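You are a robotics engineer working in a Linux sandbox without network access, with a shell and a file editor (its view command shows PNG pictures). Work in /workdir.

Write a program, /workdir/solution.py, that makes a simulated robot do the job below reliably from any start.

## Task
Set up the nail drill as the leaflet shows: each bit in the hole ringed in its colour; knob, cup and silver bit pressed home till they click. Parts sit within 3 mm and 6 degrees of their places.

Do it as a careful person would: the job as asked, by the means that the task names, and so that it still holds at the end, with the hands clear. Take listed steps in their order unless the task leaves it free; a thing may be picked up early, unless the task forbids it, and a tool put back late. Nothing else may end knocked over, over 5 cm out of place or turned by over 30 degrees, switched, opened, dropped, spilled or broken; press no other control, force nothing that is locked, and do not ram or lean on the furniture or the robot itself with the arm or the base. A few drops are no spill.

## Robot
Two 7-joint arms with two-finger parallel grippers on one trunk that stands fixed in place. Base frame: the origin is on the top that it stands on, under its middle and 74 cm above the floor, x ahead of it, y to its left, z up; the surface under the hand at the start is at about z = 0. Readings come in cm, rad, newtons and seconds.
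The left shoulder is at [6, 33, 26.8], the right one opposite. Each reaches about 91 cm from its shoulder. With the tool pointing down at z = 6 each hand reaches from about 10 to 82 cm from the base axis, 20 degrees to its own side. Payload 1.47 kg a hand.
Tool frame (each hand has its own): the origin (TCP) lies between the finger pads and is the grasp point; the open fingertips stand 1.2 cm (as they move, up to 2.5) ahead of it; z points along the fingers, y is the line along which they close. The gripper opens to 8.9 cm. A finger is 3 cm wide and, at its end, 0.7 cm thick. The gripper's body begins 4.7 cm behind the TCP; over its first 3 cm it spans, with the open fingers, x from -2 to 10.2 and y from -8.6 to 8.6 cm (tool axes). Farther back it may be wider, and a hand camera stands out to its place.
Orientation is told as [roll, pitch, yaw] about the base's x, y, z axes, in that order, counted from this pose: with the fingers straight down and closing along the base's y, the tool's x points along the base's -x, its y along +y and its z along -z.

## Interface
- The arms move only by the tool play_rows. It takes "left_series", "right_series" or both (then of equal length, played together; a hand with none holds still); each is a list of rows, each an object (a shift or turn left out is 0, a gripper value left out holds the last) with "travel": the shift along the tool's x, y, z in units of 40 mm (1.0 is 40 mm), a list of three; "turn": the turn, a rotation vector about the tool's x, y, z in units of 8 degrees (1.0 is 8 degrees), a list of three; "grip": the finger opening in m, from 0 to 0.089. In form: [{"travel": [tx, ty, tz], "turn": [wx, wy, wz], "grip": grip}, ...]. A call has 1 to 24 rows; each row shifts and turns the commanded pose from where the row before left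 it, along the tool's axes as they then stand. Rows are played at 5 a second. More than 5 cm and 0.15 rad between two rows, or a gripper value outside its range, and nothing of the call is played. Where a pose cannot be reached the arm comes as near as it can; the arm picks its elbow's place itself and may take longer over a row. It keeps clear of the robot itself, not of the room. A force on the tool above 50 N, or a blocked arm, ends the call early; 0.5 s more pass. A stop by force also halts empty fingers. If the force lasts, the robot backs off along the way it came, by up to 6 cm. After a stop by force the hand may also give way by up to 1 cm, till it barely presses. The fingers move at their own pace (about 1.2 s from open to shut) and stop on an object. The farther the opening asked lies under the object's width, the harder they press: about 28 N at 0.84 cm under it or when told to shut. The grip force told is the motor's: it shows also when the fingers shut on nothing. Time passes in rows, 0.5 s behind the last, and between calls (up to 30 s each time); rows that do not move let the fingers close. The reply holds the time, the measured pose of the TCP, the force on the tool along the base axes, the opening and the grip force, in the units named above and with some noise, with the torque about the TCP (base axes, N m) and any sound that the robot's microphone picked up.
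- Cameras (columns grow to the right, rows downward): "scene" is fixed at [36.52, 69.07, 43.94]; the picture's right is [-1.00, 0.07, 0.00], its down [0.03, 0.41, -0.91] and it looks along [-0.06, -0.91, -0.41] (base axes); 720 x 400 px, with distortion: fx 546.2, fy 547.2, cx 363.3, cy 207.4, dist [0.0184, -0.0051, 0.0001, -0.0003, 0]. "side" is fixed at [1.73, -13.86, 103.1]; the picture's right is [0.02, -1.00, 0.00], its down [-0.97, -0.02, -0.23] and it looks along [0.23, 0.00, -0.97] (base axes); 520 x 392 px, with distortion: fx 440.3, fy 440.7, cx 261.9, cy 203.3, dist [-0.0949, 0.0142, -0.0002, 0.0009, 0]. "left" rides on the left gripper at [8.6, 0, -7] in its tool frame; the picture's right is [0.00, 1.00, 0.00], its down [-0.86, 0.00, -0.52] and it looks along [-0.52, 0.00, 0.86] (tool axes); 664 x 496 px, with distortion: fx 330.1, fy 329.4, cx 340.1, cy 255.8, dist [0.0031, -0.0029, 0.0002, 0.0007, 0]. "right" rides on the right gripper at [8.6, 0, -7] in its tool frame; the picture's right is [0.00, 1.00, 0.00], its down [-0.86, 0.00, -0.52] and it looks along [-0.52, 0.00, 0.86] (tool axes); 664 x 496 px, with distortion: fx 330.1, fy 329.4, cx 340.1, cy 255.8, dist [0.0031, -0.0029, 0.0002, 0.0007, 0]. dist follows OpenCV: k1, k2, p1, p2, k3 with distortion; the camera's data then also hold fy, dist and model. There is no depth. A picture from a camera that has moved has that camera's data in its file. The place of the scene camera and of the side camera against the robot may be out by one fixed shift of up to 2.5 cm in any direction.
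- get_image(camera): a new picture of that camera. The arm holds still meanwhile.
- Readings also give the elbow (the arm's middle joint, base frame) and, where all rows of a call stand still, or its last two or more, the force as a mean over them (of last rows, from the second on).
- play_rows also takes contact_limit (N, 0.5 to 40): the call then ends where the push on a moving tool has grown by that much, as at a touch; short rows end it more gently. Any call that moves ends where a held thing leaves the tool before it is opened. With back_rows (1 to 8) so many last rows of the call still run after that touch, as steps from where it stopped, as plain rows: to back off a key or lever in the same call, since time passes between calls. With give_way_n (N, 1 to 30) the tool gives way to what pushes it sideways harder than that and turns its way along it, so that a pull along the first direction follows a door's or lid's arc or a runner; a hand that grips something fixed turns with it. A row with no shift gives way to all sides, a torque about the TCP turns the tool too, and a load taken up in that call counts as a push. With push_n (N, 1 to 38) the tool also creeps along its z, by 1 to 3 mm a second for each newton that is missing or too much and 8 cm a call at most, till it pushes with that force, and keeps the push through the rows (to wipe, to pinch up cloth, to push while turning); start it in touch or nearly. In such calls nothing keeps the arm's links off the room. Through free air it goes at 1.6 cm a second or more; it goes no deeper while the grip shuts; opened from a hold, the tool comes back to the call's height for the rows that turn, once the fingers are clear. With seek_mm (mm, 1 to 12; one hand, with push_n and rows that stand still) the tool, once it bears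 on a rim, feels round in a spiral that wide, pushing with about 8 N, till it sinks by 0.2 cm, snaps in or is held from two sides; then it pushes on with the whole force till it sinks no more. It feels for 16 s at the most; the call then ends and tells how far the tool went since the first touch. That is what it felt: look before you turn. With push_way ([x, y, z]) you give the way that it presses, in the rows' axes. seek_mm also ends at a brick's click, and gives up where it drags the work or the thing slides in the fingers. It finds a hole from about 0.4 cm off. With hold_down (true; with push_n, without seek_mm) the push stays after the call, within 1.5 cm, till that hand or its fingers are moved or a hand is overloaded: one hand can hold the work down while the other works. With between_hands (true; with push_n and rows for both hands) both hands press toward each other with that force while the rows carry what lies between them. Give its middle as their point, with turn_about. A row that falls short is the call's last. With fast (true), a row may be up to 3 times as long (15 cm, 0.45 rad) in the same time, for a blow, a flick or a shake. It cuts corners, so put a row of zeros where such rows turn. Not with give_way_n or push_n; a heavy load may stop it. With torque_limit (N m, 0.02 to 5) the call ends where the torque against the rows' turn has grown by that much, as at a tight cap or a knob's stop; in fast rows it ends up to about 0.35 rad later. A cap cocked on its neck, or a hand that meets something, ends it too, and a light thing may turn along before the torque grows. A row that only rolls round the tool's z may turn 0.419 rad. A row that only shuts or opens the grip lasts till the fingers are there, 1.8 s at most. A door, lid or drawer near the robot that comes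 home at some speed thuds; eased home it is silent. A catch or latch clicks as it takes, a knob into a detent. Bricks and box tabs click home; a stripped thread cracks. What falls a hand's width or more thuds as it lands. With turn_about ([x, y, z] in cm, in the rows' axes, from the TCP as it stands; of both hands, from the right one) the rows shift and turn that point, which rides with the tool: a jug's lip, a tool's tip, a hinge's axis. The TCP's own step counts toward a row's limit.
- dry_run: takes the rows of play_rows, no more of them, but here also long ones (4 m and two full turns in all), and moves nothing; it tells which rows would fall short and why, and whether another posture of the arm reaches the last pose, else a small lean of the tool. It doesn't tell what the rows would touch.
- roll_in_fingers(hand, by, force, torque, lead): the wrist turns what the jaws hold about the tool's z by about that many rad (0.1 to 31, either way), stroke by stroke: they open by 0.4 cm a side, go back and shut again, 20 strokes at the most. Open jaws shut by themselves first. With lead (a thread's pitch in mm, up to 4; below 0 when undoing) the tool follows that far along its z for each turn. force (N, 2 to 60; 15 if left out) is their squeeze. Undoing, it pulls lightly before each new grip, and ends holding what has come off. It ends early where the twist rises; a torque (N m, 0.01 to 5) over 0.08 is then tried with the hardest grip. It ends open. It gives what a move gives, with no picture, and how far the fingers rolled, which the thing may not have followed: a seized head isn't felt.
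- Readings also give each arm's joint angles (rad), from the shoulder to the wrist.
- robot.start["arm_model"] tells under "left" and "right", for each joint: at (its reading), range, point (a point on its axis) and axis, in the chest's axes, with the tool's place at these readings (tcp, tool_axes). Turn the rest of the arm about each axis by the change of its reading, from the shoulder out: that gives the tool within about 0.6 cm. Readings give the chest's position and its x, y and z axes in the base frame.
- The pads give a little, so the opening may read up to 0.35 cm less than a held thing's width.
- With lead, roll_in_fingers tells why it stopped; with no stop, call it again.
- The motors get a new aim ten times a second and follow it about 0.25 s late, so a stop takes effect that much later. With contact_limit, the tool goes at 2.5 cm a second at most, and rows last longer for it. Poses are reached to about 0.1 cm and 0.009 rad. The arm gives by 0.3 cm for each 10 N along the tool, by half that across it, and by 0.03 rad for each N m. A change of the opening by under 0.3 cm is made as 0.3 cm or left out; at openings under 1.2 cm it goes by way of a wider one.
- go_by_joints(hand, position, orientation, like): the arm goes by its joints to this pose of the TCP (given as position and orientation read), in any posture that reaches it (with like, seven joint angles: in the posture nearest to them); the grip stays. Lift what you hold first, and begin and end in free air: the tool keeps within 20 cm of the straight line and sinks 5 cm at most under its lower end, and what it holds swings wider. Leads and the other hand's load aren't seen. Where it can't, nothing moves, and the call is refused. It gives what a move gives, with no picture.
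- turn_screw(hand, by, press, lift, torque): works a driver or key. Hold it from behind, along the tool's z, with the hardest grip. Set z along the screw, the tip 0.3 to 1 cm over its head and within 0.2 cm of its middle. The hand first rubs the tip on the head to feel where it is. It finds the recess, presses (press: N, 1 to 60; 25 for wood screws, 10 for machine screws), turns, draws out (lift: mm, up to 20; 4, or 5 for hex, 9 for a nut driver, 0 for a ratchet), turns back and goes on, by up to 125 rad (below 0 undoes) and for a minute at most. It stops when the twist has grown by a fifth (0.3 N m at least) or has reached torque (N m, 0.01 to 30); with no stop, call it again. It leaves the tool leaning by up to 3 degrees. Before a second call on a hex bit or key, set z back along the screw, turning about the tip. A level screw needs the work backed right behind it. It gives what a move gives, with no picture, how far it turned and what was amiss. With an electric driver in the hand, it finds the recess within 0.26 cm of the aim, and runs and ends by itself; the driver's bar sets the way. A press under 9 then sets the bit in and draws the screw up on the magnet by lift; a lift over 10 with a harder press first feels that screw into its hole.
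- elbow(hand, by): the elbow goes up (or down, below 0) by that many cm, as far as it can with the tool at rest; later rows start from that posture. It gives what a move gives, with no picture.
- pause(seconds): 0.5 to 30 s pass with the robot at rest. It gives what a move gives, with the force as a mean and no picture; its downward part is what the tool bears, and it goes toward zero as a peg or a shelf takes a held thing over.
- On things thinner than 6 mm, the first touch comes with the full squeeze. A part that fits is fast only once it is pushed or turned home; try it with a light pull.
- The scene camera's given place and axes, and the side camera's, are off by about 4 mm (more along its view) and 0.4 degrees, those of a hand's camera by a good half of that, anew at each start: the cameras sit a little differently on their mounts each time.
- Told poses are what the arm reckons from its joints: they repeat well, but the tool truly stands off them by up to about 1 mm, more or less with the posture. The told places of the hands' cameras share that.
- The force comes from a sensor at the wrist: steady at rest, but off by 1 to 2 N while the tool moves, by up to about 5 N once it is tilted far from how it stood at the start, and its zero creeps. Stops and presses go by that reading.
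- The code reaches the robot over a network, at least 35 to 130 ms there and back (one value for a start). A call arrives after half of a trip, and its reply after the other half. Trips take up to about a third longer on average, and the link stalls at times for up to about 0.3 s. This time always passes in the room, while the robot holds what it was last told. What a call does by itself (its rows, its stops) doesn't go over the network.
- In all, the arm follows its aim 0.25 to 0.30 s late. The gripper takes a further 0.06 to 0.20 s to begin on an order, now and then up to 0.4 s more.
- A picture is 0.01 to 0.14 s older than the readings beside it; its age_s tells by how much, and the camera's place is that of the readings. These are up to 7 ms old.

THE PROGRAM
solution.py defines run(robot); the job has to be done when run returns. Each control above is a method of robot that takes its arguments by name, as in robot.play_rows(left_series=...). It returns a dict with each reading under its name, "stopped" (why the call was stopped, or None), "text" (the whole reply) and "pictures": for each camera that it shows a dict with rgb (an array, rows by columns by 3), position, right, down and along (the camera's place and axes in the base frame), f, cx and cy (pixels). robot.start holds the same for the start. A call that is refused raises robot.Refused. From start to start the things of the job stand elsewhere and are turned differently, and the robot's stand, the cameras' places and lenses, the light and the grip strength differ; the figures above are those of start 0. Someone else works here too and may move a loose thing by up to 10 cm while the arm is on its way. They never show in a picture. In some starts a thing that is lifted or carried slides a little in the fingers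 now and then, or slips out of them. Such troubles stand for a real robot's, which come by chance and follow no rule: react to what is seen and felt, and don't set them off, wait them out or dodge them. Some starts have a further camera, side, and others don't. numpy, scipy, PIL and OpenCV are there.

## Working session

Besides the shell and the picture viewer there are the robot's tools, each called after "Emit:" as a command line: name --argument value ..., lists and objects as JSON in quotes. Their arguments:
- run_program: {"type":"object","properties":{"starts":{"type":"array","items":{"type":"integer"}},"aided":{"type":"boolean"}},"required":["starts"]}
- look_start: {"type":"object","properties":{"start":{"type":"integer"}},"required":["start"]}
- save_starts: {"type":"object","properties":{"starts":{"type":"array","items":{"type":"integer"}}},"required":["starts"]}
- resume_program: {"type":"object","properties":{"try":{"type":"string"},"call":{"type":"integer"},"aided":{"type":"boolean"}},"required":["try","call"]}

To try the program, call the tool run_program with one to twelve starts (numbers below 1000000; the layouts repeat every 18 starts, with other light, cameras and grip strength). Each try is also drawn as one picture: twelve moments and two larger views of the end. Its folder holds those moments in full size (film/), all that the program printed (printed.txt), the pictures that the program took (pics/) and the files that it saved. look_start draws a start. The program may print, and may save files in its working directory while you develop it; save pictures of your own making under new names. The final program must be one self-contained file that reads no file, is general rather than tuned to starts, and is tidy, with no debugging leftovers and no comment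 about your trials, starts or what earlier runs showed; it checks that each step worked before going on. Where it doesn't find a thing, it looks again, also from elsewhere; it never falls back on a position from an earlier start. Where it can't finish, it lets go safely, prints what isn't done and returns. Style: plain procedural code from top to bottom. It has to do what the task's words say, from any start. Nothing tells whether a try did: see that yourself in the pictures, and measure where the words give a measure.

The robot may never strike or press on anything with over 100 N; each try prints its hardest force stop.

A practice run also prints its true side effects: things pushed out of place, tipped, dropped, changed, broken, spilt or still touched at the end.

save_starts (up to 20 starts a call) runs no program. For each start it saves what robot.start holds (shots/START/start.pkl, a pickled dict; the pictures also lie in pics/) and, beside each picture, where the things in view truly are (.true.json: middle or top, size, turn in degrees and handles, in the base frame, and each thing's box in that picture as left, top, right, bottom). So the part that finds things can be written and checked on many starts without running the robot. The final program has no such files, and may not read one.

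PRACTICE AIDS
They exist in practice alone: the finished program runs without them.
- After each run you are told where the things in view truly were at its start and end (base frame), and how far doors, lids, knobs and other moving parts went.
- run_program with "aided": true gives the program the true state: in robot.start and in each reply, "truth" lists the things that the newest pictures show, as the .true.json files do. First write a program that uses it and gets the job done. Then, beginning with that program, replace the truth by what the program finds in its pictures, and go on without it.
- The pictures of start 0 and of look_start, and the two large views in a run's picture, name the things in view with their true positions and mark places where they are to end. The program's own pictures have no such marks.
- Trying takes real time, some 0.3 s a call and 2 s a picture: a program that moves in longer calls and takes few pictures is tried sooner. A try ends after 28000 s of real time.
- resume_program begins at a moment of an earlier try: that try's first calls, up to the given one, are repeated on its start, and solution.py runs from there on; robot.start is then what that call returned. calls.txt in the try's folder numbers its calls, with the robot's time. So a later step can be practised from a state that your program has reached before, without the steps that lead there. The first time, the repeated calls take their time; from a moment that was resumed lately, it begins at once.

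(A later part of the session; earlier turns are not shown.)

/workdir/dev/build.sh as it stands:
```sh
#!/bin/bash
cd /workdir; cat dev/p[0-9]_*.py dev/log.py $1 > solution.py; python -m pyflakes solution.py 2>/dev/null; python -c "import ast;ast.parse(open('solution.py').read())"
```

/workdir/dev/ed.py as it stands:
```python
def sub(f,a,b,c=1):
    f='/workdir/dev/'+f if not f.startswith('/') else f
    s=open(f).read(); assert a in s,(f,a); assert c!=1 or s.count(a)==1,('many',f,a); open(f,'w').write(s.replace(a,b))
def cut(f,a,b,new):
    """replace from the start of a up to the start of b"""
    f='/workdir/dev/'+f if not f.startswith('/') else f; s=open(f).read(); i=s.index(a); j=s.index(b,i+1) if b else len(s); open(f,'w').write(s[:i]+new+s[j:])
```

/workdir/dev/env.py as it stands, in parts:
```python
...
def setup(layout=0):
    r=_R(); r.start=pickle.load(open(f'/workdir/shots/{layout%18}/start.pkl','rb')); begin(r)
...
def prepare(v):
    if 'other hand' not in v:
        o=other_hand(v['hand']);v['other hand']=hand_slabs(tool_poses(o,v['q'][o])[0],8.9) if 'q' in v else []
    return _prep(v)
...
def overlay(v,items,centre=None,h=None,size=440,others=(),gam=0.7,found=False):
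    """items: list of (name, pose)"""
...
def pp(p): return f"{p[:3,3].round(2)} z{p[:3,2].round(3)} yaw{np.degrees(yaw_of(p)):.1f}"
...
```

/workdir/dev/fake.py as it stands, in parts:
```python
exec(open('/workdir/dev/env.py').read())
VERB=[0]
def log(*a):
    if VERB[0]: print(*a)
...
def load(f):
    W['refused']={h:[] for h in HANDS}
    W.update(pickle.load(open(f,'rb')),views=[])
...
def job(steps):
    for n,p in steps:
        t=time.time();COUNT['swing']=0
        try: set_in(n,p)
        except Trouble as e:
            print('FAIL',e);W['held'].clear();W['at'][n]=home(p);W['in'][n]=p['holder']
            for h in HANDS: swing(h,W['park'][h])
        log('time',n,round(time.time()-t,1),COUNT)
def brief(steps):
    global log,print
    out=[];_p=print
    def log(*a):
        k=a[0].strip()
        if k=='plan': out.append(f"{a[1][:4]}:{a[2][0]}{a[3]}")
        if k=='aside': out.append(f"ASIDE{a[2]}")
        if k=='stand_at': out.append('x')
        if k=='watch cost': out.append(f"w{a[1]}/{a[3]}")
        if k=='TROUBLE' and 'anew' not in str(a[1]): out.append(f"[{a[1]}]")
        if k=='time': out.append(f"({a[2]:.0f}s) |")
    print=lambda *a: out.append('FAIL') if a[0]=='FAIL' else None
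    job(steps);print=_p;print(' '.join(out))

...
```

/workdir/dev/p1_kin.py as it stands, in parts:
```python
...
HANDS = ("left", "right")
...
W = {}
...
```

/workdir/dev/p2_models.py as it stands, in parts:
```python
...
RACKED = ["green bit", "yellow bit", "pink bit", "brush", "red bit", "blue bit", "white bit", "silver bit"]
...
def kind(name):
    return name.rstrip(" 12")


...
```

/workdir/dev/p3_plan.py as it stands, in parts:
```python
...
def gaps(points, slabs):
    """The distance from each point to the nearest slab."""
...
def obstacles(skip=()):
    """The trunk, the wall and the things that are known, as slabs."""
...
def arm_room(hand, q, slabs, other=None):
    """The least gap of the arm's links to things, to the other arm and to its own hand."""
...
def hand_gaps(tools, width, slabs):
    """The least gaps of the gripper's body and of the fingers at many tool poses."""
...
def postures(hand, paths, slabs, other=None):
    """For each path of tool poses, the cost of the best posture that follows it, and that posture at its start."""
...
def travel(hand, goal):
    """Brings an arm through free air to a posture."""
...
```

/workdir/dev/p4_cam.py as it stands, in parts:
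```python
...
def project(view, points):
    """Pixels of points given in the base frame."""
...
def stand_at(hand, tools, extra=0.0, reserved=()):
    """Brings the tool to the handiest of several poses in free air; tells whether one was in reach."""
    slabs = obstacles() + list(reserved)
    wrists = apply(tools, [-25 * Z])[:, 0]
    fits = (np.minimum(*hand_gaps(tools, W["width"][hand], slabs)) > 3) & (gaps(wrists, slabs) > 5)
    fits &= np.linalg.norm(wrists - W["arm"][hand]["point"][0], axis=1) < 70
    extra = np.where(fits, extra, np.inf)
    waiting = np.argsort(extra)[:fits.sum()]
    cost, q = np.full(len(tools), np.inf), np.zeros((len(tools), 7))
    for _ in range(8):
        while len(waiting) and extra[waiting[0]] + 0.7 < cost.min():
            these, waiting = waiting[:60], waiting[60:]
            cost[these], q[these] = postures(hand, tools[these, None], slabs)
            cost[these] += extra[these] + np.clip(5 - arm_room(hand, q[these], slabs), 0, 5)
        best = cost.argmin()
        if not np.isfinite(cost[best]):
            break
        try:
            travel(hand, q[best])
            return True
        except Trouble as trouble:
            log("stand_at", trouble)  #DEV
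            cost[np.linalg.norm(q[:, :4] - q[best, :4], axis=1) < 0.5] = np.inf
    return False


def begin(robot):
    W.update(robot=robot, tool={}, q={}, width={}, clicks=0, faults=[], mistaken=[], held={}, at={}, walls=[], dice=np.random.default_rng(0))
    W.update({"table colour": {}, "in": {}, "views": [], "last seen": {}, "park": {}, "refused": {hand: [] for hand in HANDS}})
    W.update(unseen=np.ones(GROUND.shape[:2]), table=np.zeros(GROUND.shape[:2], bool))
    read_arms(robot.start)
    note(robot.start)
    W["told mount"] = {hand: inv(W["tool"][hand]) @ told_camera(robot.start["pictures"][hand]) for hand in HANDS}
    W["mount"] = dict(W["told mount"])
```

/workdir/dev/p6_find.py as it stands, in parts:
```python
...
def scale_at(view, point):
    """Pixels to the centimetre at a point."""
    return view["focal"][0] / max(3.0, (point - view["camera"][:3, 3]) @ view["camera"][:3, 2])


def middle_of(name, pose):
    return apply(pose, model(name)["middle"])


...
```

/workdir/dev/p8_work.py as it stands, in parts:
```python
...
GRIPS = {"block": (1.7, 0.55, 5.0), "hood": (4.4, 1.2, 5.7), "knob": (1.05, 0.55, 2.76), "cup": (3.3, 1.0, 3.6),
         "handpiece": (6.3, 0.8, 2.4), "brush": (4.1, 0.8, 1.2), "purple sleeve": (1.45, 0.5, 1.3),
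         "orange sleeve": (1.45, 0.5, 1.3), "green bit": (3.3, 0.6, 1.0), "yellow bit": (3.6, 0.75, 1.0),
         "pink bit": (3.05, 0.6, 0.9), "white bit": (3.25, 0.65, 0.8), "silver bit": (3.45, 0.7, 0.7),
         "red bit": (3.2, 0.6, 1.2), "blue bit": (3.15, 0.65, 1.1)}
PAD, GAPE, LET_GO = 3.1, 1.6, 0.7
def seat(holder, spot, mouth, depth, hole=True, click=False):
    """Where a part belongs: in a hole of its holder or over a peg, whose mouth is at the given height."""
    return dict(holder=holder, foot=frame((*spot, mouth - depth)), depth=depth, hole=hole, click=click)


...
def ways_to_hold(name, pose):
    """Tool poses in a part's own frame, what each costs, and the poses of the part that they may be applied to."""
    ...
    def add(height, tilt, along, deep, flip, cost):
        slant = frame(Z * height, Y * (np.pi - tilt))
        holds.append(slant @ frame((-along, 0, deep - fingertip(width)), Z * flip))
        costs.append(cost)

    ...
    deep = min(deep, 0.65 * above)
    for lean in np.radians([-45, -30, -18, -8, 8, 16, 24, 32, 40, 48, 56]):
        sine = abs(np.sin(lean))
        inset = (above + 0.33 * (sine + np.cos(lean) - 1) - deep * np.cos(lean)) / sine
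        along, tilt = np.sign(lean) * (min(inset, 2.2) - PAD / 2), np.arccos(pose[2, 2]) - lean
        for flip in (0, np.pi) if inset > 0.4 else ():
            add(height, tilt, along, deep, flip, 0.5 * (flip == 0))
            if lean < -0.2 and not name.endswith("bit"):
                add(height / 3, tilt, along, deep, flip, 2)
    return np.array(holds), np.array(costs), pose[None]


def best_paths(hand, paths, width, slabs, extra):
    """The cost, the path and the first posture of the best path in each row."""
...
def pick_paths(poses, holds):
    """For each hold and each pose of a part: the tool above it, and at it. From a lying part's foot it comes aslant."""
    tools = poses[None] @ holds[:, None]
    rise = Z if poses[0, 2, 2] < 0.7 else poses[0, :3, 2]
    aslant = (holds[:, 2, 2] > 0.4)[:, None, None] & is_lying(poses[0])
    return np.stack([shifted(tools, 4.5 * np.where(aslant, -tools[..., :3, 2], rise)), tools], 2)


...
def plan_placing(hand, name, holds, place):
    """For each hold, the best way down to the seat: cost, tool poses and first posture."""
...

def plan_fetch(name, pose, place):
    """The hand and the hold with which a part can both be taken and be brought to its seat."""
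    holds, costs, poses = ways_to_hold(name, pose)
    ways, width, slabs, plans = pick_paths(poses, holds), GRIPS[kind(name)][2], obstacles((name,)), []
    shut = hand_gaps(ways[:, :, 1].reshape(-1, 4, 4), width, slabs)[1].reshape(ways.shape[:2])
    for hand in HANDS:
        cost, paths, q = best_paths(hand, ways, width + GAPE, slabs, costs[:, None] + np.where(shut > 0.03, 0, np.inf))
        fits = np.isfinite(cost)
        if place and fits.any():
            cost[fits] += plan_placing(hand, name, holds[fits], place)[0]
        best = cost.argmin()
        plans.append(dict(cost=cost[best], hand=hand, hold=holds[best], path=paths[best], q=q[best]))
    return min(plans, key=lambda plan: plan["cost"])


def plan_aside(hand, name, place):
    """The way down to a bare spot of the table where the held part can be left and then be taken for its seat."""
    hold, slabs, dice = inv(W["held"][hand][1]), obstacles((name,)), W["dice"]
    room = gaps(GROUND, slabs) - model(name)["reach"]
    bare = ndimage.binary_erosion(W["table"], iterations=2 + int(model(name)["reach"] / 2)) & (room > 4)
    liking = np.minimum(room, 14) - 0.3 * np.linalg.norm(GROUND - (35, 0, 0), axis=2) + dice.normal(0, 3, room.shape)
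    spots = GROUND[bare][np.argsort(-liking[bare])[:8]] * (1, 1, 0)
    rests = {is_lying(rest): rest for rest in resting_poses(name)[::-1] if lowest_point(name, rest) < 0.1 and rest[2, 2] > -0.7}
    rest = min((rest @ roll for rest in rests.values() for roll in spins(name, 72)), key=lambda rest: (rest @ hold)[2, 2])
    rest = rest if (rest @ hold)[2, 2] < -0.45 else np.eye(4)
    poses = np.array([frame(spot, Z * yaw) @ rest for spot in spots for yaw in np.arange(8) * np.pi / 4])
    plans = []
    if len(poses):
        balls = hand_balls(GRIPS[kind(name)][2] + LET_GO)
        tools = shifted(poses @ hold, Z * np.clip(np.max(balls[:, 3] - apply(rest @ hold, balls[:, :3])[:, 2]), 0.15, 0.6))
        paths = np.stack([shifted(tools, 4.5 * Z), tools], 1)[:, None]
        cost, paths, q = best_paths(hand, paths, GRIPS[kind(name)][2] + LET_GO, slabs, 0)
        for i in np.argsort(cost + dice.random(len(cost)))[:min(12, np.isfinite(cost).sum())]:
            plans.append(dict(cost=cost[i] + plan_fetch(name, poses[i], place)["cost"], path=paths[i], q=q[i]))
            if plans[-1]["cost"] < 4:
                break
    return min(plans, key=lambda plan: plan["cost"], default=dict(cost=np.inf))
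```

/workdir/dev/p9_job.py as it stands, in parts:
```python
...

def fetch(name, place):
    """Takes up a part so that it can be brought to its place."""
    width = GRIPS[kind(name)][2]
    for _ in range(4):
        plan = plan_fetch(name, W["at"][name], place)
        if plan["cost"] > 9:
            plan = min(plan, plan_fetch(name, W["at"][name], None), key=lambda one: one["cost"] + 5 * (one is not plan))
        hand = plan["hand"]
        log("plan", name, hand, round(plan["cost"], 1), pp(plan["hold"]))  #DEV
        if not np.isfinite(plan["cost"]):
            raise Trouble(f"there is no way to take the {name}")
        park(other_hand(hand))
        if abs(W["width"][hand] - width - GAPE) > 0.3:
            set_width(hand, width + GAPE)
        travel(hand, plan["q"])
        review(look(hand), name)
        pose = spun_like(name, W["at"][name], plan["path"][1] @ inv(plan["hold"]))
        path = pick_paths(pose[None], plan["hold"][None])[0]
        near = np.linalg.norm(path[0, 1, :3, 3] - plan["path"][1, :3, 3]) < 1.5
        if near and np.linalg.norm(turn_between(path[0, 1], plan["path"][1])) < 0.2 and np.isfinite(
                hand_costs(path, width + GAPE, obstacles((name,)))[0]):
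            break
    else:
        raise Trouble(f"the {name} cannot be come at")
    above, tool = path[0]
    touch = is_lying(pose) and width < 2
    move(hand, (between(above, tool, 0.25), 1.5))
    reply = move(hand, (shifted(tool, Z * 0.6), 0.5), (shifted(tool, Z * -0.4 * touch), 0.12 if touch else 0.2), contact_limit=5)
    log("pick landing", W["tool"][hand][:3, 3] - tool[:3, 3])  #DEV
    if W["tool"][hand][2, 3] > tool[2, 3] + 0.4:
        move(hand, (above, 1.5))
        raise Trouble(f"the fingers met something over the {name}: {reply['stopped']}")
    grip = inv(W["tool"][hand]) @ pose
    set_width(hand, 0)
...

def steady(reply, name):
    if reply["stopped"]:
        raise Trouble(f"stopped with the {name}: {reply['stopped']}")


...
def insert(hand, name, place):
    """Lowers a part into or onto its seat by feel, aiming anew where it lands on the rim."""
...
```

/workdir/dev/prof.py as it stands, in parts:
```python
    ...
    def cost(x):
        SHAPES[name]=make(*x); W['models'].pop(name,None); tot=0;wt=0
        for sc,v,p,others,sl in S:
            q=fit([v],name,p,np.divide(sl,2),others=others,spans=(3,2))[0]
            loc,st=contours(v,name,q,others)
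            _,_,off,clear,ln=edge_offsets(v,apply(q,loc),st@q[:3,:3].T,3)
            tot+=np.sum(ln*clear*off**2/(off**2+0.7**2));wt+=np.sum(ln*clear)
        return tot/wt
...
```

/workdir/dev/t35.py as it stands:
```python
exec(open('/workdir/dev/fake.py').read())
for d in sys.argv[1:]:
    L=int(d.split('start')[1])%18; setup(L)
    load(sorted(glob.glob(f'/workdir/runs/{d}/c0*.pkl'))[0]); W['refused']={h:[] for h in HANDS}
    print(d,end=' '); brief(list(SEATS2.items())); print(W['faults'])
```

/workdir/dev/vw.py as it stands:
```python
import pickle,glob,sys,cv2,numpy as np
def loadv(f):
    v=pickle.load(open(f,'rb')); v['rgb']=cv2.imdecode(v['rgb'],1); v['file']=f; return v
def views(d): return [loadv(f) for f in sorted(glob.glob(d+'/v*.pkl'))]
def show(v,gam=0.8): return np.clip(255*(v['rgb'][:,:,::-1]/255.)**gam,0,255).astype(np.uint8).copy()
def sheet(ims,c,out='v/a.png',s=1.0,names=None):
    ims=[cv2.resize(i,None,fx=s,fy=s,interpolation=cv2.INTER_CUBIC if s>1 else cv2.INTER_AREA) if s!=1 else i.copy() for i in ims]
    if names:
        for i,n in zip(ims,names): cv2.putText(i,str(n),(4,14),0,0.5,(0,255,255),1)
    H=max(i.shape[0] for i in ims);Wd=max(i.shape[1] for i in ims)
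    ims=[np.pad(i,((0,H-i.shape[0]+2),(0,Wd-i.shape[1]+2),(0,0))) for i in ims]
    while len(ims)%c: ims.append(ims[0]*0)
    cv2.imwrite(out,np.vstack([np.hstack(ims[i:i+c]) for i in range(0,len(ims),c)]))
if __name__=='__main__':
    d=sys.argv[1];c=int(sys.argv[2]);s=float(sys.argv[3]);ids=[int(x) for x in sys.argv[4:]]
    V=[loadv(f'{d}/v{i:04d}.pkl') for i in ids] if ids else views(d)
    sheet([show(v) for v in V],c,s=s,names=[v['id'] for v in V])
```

```bash
cd /workdir && cat > /tmp/e5.py <<'E'
import sys; sys.path.insert(0,'/workdir/dev')
from ed import *
cut('p4_cam.py','    cost, q = np.full(len(tools), np.inf)','def begin','''    cost, q, toil = np.full(len(tools), np.inf), np.zeros((len(tools), 7)), np.zeros(len(tools))
    for failures in range(10):
        while len(waiting) and extra[waiting[0]] + 0.7 + failures < np.min(cost + failures * toil):
            these, waiting = waiting[:60], waiting[60:]
            cost[these], q[these] = postures(hand, tools[these, None], slabs)
            cramped = np.clip(5 - arm_room(hand, q[these], slabs), 0, 5)
            cost[these] += extra[these] + cramped
            toil[these] = 0.4 * cramped + 0.6 * np.linalg.norm((q[these] - W["q"][hand])[:, :6], axis=1)
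        best = np.argmin(cost + failures * toil)
        if not np.isfinite(cost[best]):
            break
        try:
            travel(hand, q[best])
            return True
        except Trouble as trouble:
            log("stand_at", trouble)  #DEV
            cost[np.linalg.norm(q[:, :4] - q[best, :4], axis=1) < 0.5] = np.inf
    return False


''')
sub('fake.py',"    job(steps);print=_p;print(' '.join(out))","    try: job(steps)\n    except Exception as e: out.append(repr(e))\n    print=_p;print(' '.join(out))")
E
python /tmp/e5.py; export OMP_NUM_THREADS=1 OPENBLAS_NUM_THREADS=1; (python dev/t35.py 019_start2 019_start5 019_start4 > /tmp/o1 2>&1 &  python dev/t35.py 019_start3 019_start6 > /tmp/o2 2>&1; wait); cat /tmp/o1 /tmp/o2 | cut -c1-1200
```

```text
019_start2 bloc:l1.6 w1.3/0.5 (1s) | red :l5.2 w3.7/1.9 (2s) | blue:l7.5 ASIDE4.8 blue:r3.0 w2.2/1.7 (10s) | gree:l0.5 w6.3/4.3 (2s) | yell:l0.6 w6.4/3.2 (2s) | pink:l1.6 w4.4/3.3 (2s) | whit:l1.4 w5.3/3.3 (2s) | oran:r0.3 w6.3/3.8 (2s) | purp:r1.4 w6.2/3.8 (2s) | oran:l2.8 w6.7/3.6 (2s) | purp:r1.7 w6.2/3.8 (2s) | hood:l1.3 w1.6/1.4 (1s) | knob:r0.2 x w9.3/3.6 (4s) | brus:l2.5 w5.8/3.1 (3s) | cup:l7.4 ASIDE0.8 cup:r0.5 w3.5/2.0 (3s) | hand:r0.8 w1.0/0.7 (2s) | silv:l0.3 w2.4/2.3 (2s) |
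[]
019_start5 bloc:r2.8 ASIDE0.9 bloc:r0.5 x w5.2/0.5 (5s) | red :l3.3 w3.4/1.8 (2s) | blue:linf [there is no way to take the blue bit] blue:linf [there is no way to take the blue bit] blue:linf [there is no way to take the blue bit] TypeError("'NoneType' object is not subscriptable")
[]
019_start4 bloc:r1.3 w1.5/0.5 (1s) | red :r4.1 w3.6/1.9 (1s) | blue:l3.8 w3.9/2.2 (1s) | gree:r0.3 w4.9/4.3 (2s) | yell:r0.3 w4.8/3.1 (1s) | pink:r0.9 w5.3/3.3 (2s) | whit:r0.4 w6.4/3.3 (2s) | oran:r1.2 w5.5/3.8 (2s) | purp:l2.0 w6.1/3.8 (2s) | oran:r2.9 w6.0/3.8 (2s) | purp:l1.8 w5.8/3.5 (2s) | hood:l0.3 w1.4/1.4 (1s) | knob:l0.9 x w5.6/3.5 (2s) | brus:l0.3 w5.1/3.1 (3s) | cup:r0.7 ASIDE1.5 cup:r1.2 w3.4/1.9 (4s) | hand:r1.2 w1.1/0.6 (2s) | silv:r0.3 w3.2/2.3 (2s) |
[]
019_start3 bloc:l3.2 w1.1/0.5 (1s) | red :l1.6 ASIDE5.7 red :r3.9 w2.1/1.8 (8s) | blue:l3.5 w3.9/2.2 (2s) | gree:l0.6 w6.3/4.3 (2s) | yell:l0.7 w5.8/3.2 (2s) | pink:l1.4 w5.3/3.3 (2s) | whit:l1.4 w5.5/3.3 (2s) | oran:r0.3 w6.3/3.8 (2s) | purp:r1.5 w6.2/3.8 (2s) | oran:r0.1 w6.0/3.8 (2s) | purp:r1.5 w6.2/3.8 (2s) | hood:l1.4 w1.5/1.5 (3s) | knob:r0.4 w5.6/3.5 (3s) | brus:l2.3 w5.8/3.1 (3s) | cup:r4.3 ASIDE1.0 cup:l0.9 x x x x w5.9/1.5 (14s) | hand:l0.9 w1.4/0.7 (3s) | silv:l0.4 w2.4/2.3 (3s) |
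[]
019_start6 bloc:l7.5 w1.1/0.5 (2s) | red :r3.8 w5.7/1.9 (2s) | blue:l2.0 ASIDE4.9 blue:l3.0 w2.0/1.7 (9s) | gree:l0.2 w6.3/4.3 (2s) | yell:l0.2 w5.1/3.2 (2s) | pink:l1.0 w5.3/3.3 (2s) | whit:l0.3 w6.3/3.3 (2s) | oran:r9.7 w4.9/3.2 (2s) | purp:l3.1 w5.4/3.5 (1s) | oran:r0.7 w6.2/3.8 (2s) | purp:l2.2 w5.4/3.5 (2s) | hood:l0.3 w1.3/1.3 (1s) | knob:l1.0 x w5.7/3.5 (2s) | brus:l0.3 w5.8/3.1 (2s) | cup:r5.0 w5.0/2.0 (1s) | hand:r1.0 w2.3/0.6 (1s) | silv:r0.3 w3.3/2.3 (2s) |
[]
```

```bash
cd /workdir && cat > dev/t32.py <<'E'
exec(open('/workdir/dev/env.py').read())
d=sys.argv[1];n=sys.argv[2]; setup(int(d.split('start')[1]))
fs=sorted(glob.glob(f'/workdir/runs/{d}/v*.pkl'))
at=pickle.load(open(sorted(glob.glob(f'/workdir/runs/{d}/c0*.pkl'))[0],'rb'))['at']
T=pickle.load(open('/workdir/dev/layouts0.pkl','rb'))[int(d.split('start')[1])%18]
print(pp(at[n]),'|',pp(T[n]) if n in T else '')
best=[];p=middle_of(n,at[n])
for f in fs[6:22]:
    v=prepare(loadv(f)); u=project(v,p)
    if np.all(np.abs(u-v['centre'])<v['centre']-20): best.append((scale_at(v,p),v,u))
best.sort(key=lambda b:-b[0])
sheet([overlay(v,[(n,at[n]),('rack',at['rack'])],centre=u,h=s*8) for s,v,u in best[:3]],3)
E
python dev/t32.py 019_start5 "blue bit"; cat > dev/t37.py <<'E'
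exec(open('/workdir/dev/env.py').read())
ALL=pickle.load(open('/workdir/dev/layouts0.pkl','rb'))
for L,T in ALL.items():
    rk=[n for n in RACKED if n in T and T[n][2,2]>0.9]
    P=np.array([T[n][:3,3] for n in rk]); 
    print(L,'lying',[(n.split()[0],tuple(T[n][:2,3].round().astype(int).tolist())) for n in RACKED if n in T and T[n][2,2]<0.9],'rack',P.mean(0)[:2].round())
E
python dev/t37.py
```

```text
[33.21 46.74  0.12] z[0.799 0.587 0.131] yaw126.3 | [36.   48.95  0.17] z[-0.813 -0.569  0.122] yaw-55.0
0 lying [('red', (63, 6)), ('blue', (5, -6))] rack [36. 11.]
1 lying [('red', (24, 9))] rack [35.  2.]
2 lying [('red', (22, 60)), ('blue', (15, 42))] rack [33. 51.]
3 lying [('red', (48, 37)), ('blue', (52, 28))] rack [32. 56.]
4 lying [('red', (27, 25)), ('blue', (9, -11))] rack [34. 11.]
5 lying [('red', (46, 7)), ('blue', (36, 49))] rack [35. 30.]
6 lying [('red', (28, 8))] rack [38. 11.]
7 lying [('red', (22, 26)), ('blue', (46, 8))] rack [34. 19.]
8 lying [('red', (25, 5)), ('blue', (27, 17))] rack [36. 13.]
9 lying [('red', (29, 31)), ('blue', (21, -4))] rack [37.  9.]
10 lying [('red', (54, 32)), ('blue', (48, 1))] rack [31. 22.]
11 lying [('red', (18, 31)), ('blue', (19, 7))] rack [34. 21.]
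12 lying [('red', (13, -4)), ('blue', (19, -4))] rack [28.  5.]
13 lying [('red', (5, 20)), ('blue', (12, 24))] rack [30. 16.]
14 lying [('red', (42, 57)), ('blue', (51, 63))] rack [33. 53.]
15 lying [('red', (45, 6)), ('blue', (54, 25))] rack [39. 24.]
16 lying [('red', (18, 42)), ('blue', (34, 16))] rack [28. 27.]
17 lying [('red', (37, 38)), ('blue', (22, 2))] rack [33. 23.]
```

View /workdir/v/a.png

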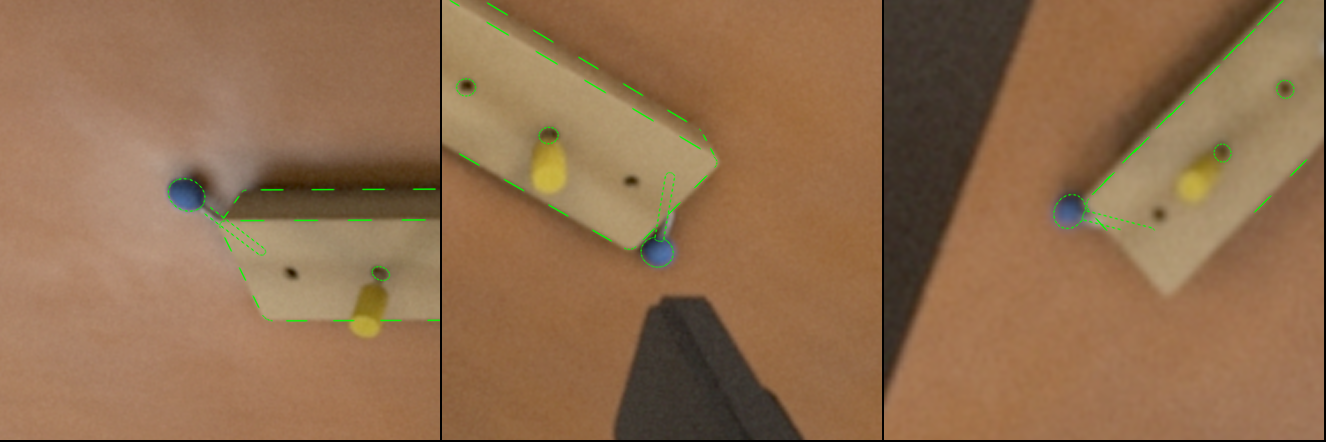

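```bash
cd /workdir && cat > /tmp/e6.py <<'E'
import sys; sys.path.insert(0,'/workdir/dev')
from ed import *
sub('p8_work.py','''                add(height / 3, tilt, along, deep, flip, 2)
''','''                add(height / 3, tilt, along, deep, flip, 2)
            if inset > 1.1 and width < 2:
                add(height, tilt, np.sign(lean) * (0.6 - PAD / 2), deep, flip, 1.5)
''')
cut('p8_work.py','def plan_fetch','def plan_aside','''def plan_fetch(name, pose, place):
    """The hand, the hold and the opening with which a part can both be taken and be brought to its seat."""
    holds, costs, poses = ways_to_hold(name, pose)
    ways, width, slabs, plans = pick_paths(poses, holds), GRIPS[kind(name)][2], obstacles((name,)), []
    shut = hand_gaps(ways[:, :, 1].reshape(-1, 4, 4), width, slabs)[1].reshape(ways.shape[:2])
    costs = costs[:, None] + np.where(shut > 0.03, 0, np.inf)
    for opening in (width + GAPE, width + GAPE / 2):
        for hand in HANDS:
            cost, paths, q = best_paths(hand, ways, opening, slabs, costs + 1.5 * (opening < width + GAPE))
            fits = np.isfinite(cost)
            if place and fits.any():
                cost[fits] += plan_placing(hand, name, holds[fits], place)[0]
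            best = cost.argmin()
            plans.append(dict(cost=cost[best], hand=hand, hold=holds[best], path=paths[best], q=q[best], opening=opening))
        if min(plan["cost"] for plan in plans) < 5 or gaps(middle_of(name, pose), slabs) > 6:
            break
    return min(plans, key=lambda plan: plan["cost"])


''')
s=open('/workdir/dev/p9_job.py').read()
i,j=s.index('def fetch'),s.index('def steady')
b=s[i:j].replace('''        hand = plan["hand"]
''','''        hand, opening = plan["hand"], plan["opening"]
''').replace(' - width - GAPE)',' - opening)').replace('width + GAPE','opening').replace('''    width = GRIPS[kind(name)][2]
''','').replace('and width < 2','and GRIPS[kind(name)][2] < 2').replace('round(plan["cost"], 1), pp','round(plan["cost"], 1), round(opening, 1), pp')
open('/workdir/dev/p9_job.py','w').write(s[:i]+b+s[j:])
E
python /tmp/e6.py; export OMP_NUM_THREADS=1 OPENBLAS_NUM_THREADS=1; (python dev/t35.py  019_start5  > /tmp/o1 2>&1 &  python dev/t35.py 019_start2 > /tmp/o2 2>&1; wait); cat /tmp/o1 /tmp/o2 | cut -c1-1200; dev/build.sh
```

```text
019_start5 bloc:r2.8 ASIDE0.9 bloc:r0.5 x w5.2/0.5 (4s) | red :l3.3 w3.4/1.8 (2s) | blue:l3.3 ASIDE4.1 blue:l3.1 w2.3/2.3 (8s) | gree:l0.4 w6.3/4.3 (2s) | yell:l0.4 w6.6/3.2 (1s) | pink:l1.1 w5.3/3.3 (1s) | whit:l0.6 w6.6/3.3 (2s) | oran:l0.5 w6.3/3.8 (2s) | purp:l1.6 w6.3/3.8 (1s) | oran:l3.6 w4.9/3.1 (2s) | purp:r11.0 w5.0/3.2 (2s) | hood:l0.6 w1.5/1.5 (1s) | knob:l1.0 w5.6/3.6 (2s) | brus:l0.4 w5.1/3.1 (2s) | cup:r2.3 ASIDE1.4 cup:l1.1 w3.3/1.6 (4s) | hand:r1.1 w0.8/0.6 (2s) | silv:l0.5 w2.6/2.3 (2s) |
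[]
019_start2 bloc:l1.6 w1.3/0.5 (1s) | red :l5.2 w3.7/1.9 (2s) | blue:l7.5 ASIDE4.8 blue:r3.0 w2.2/1.7 (9s) | gree:l0.5 w6.3/4.3 (1s) | yell:l0.6 w6.4/3.2 (2s) | pink:l1.6 w4.4/3.3 (1s) | whit:l1.4 w5.3/3.3 (1s) | oran:r0.3 w6.3/3.8 (2s) | purp:r1.4 w6.2/3.8 (1s) | oran:l2.8 w6.7/3.6 (1s) | purp:r1.7 w6.2/3.8 (2s) | hood:l1.3 w1.6/1.4 (1s) | knob:r0.2 x w9.3/3.6 (3s) | brus:l2.5 w5.8/3.1 (2s) | cup:l7.4 ASIDE0.8 cup:r0.5 w3.5/2.0 (3s) | hand:r0.8 w1.0/0.7 (2s) | silv:l0.3 w2.4/2.3 (2s) |
[]
```

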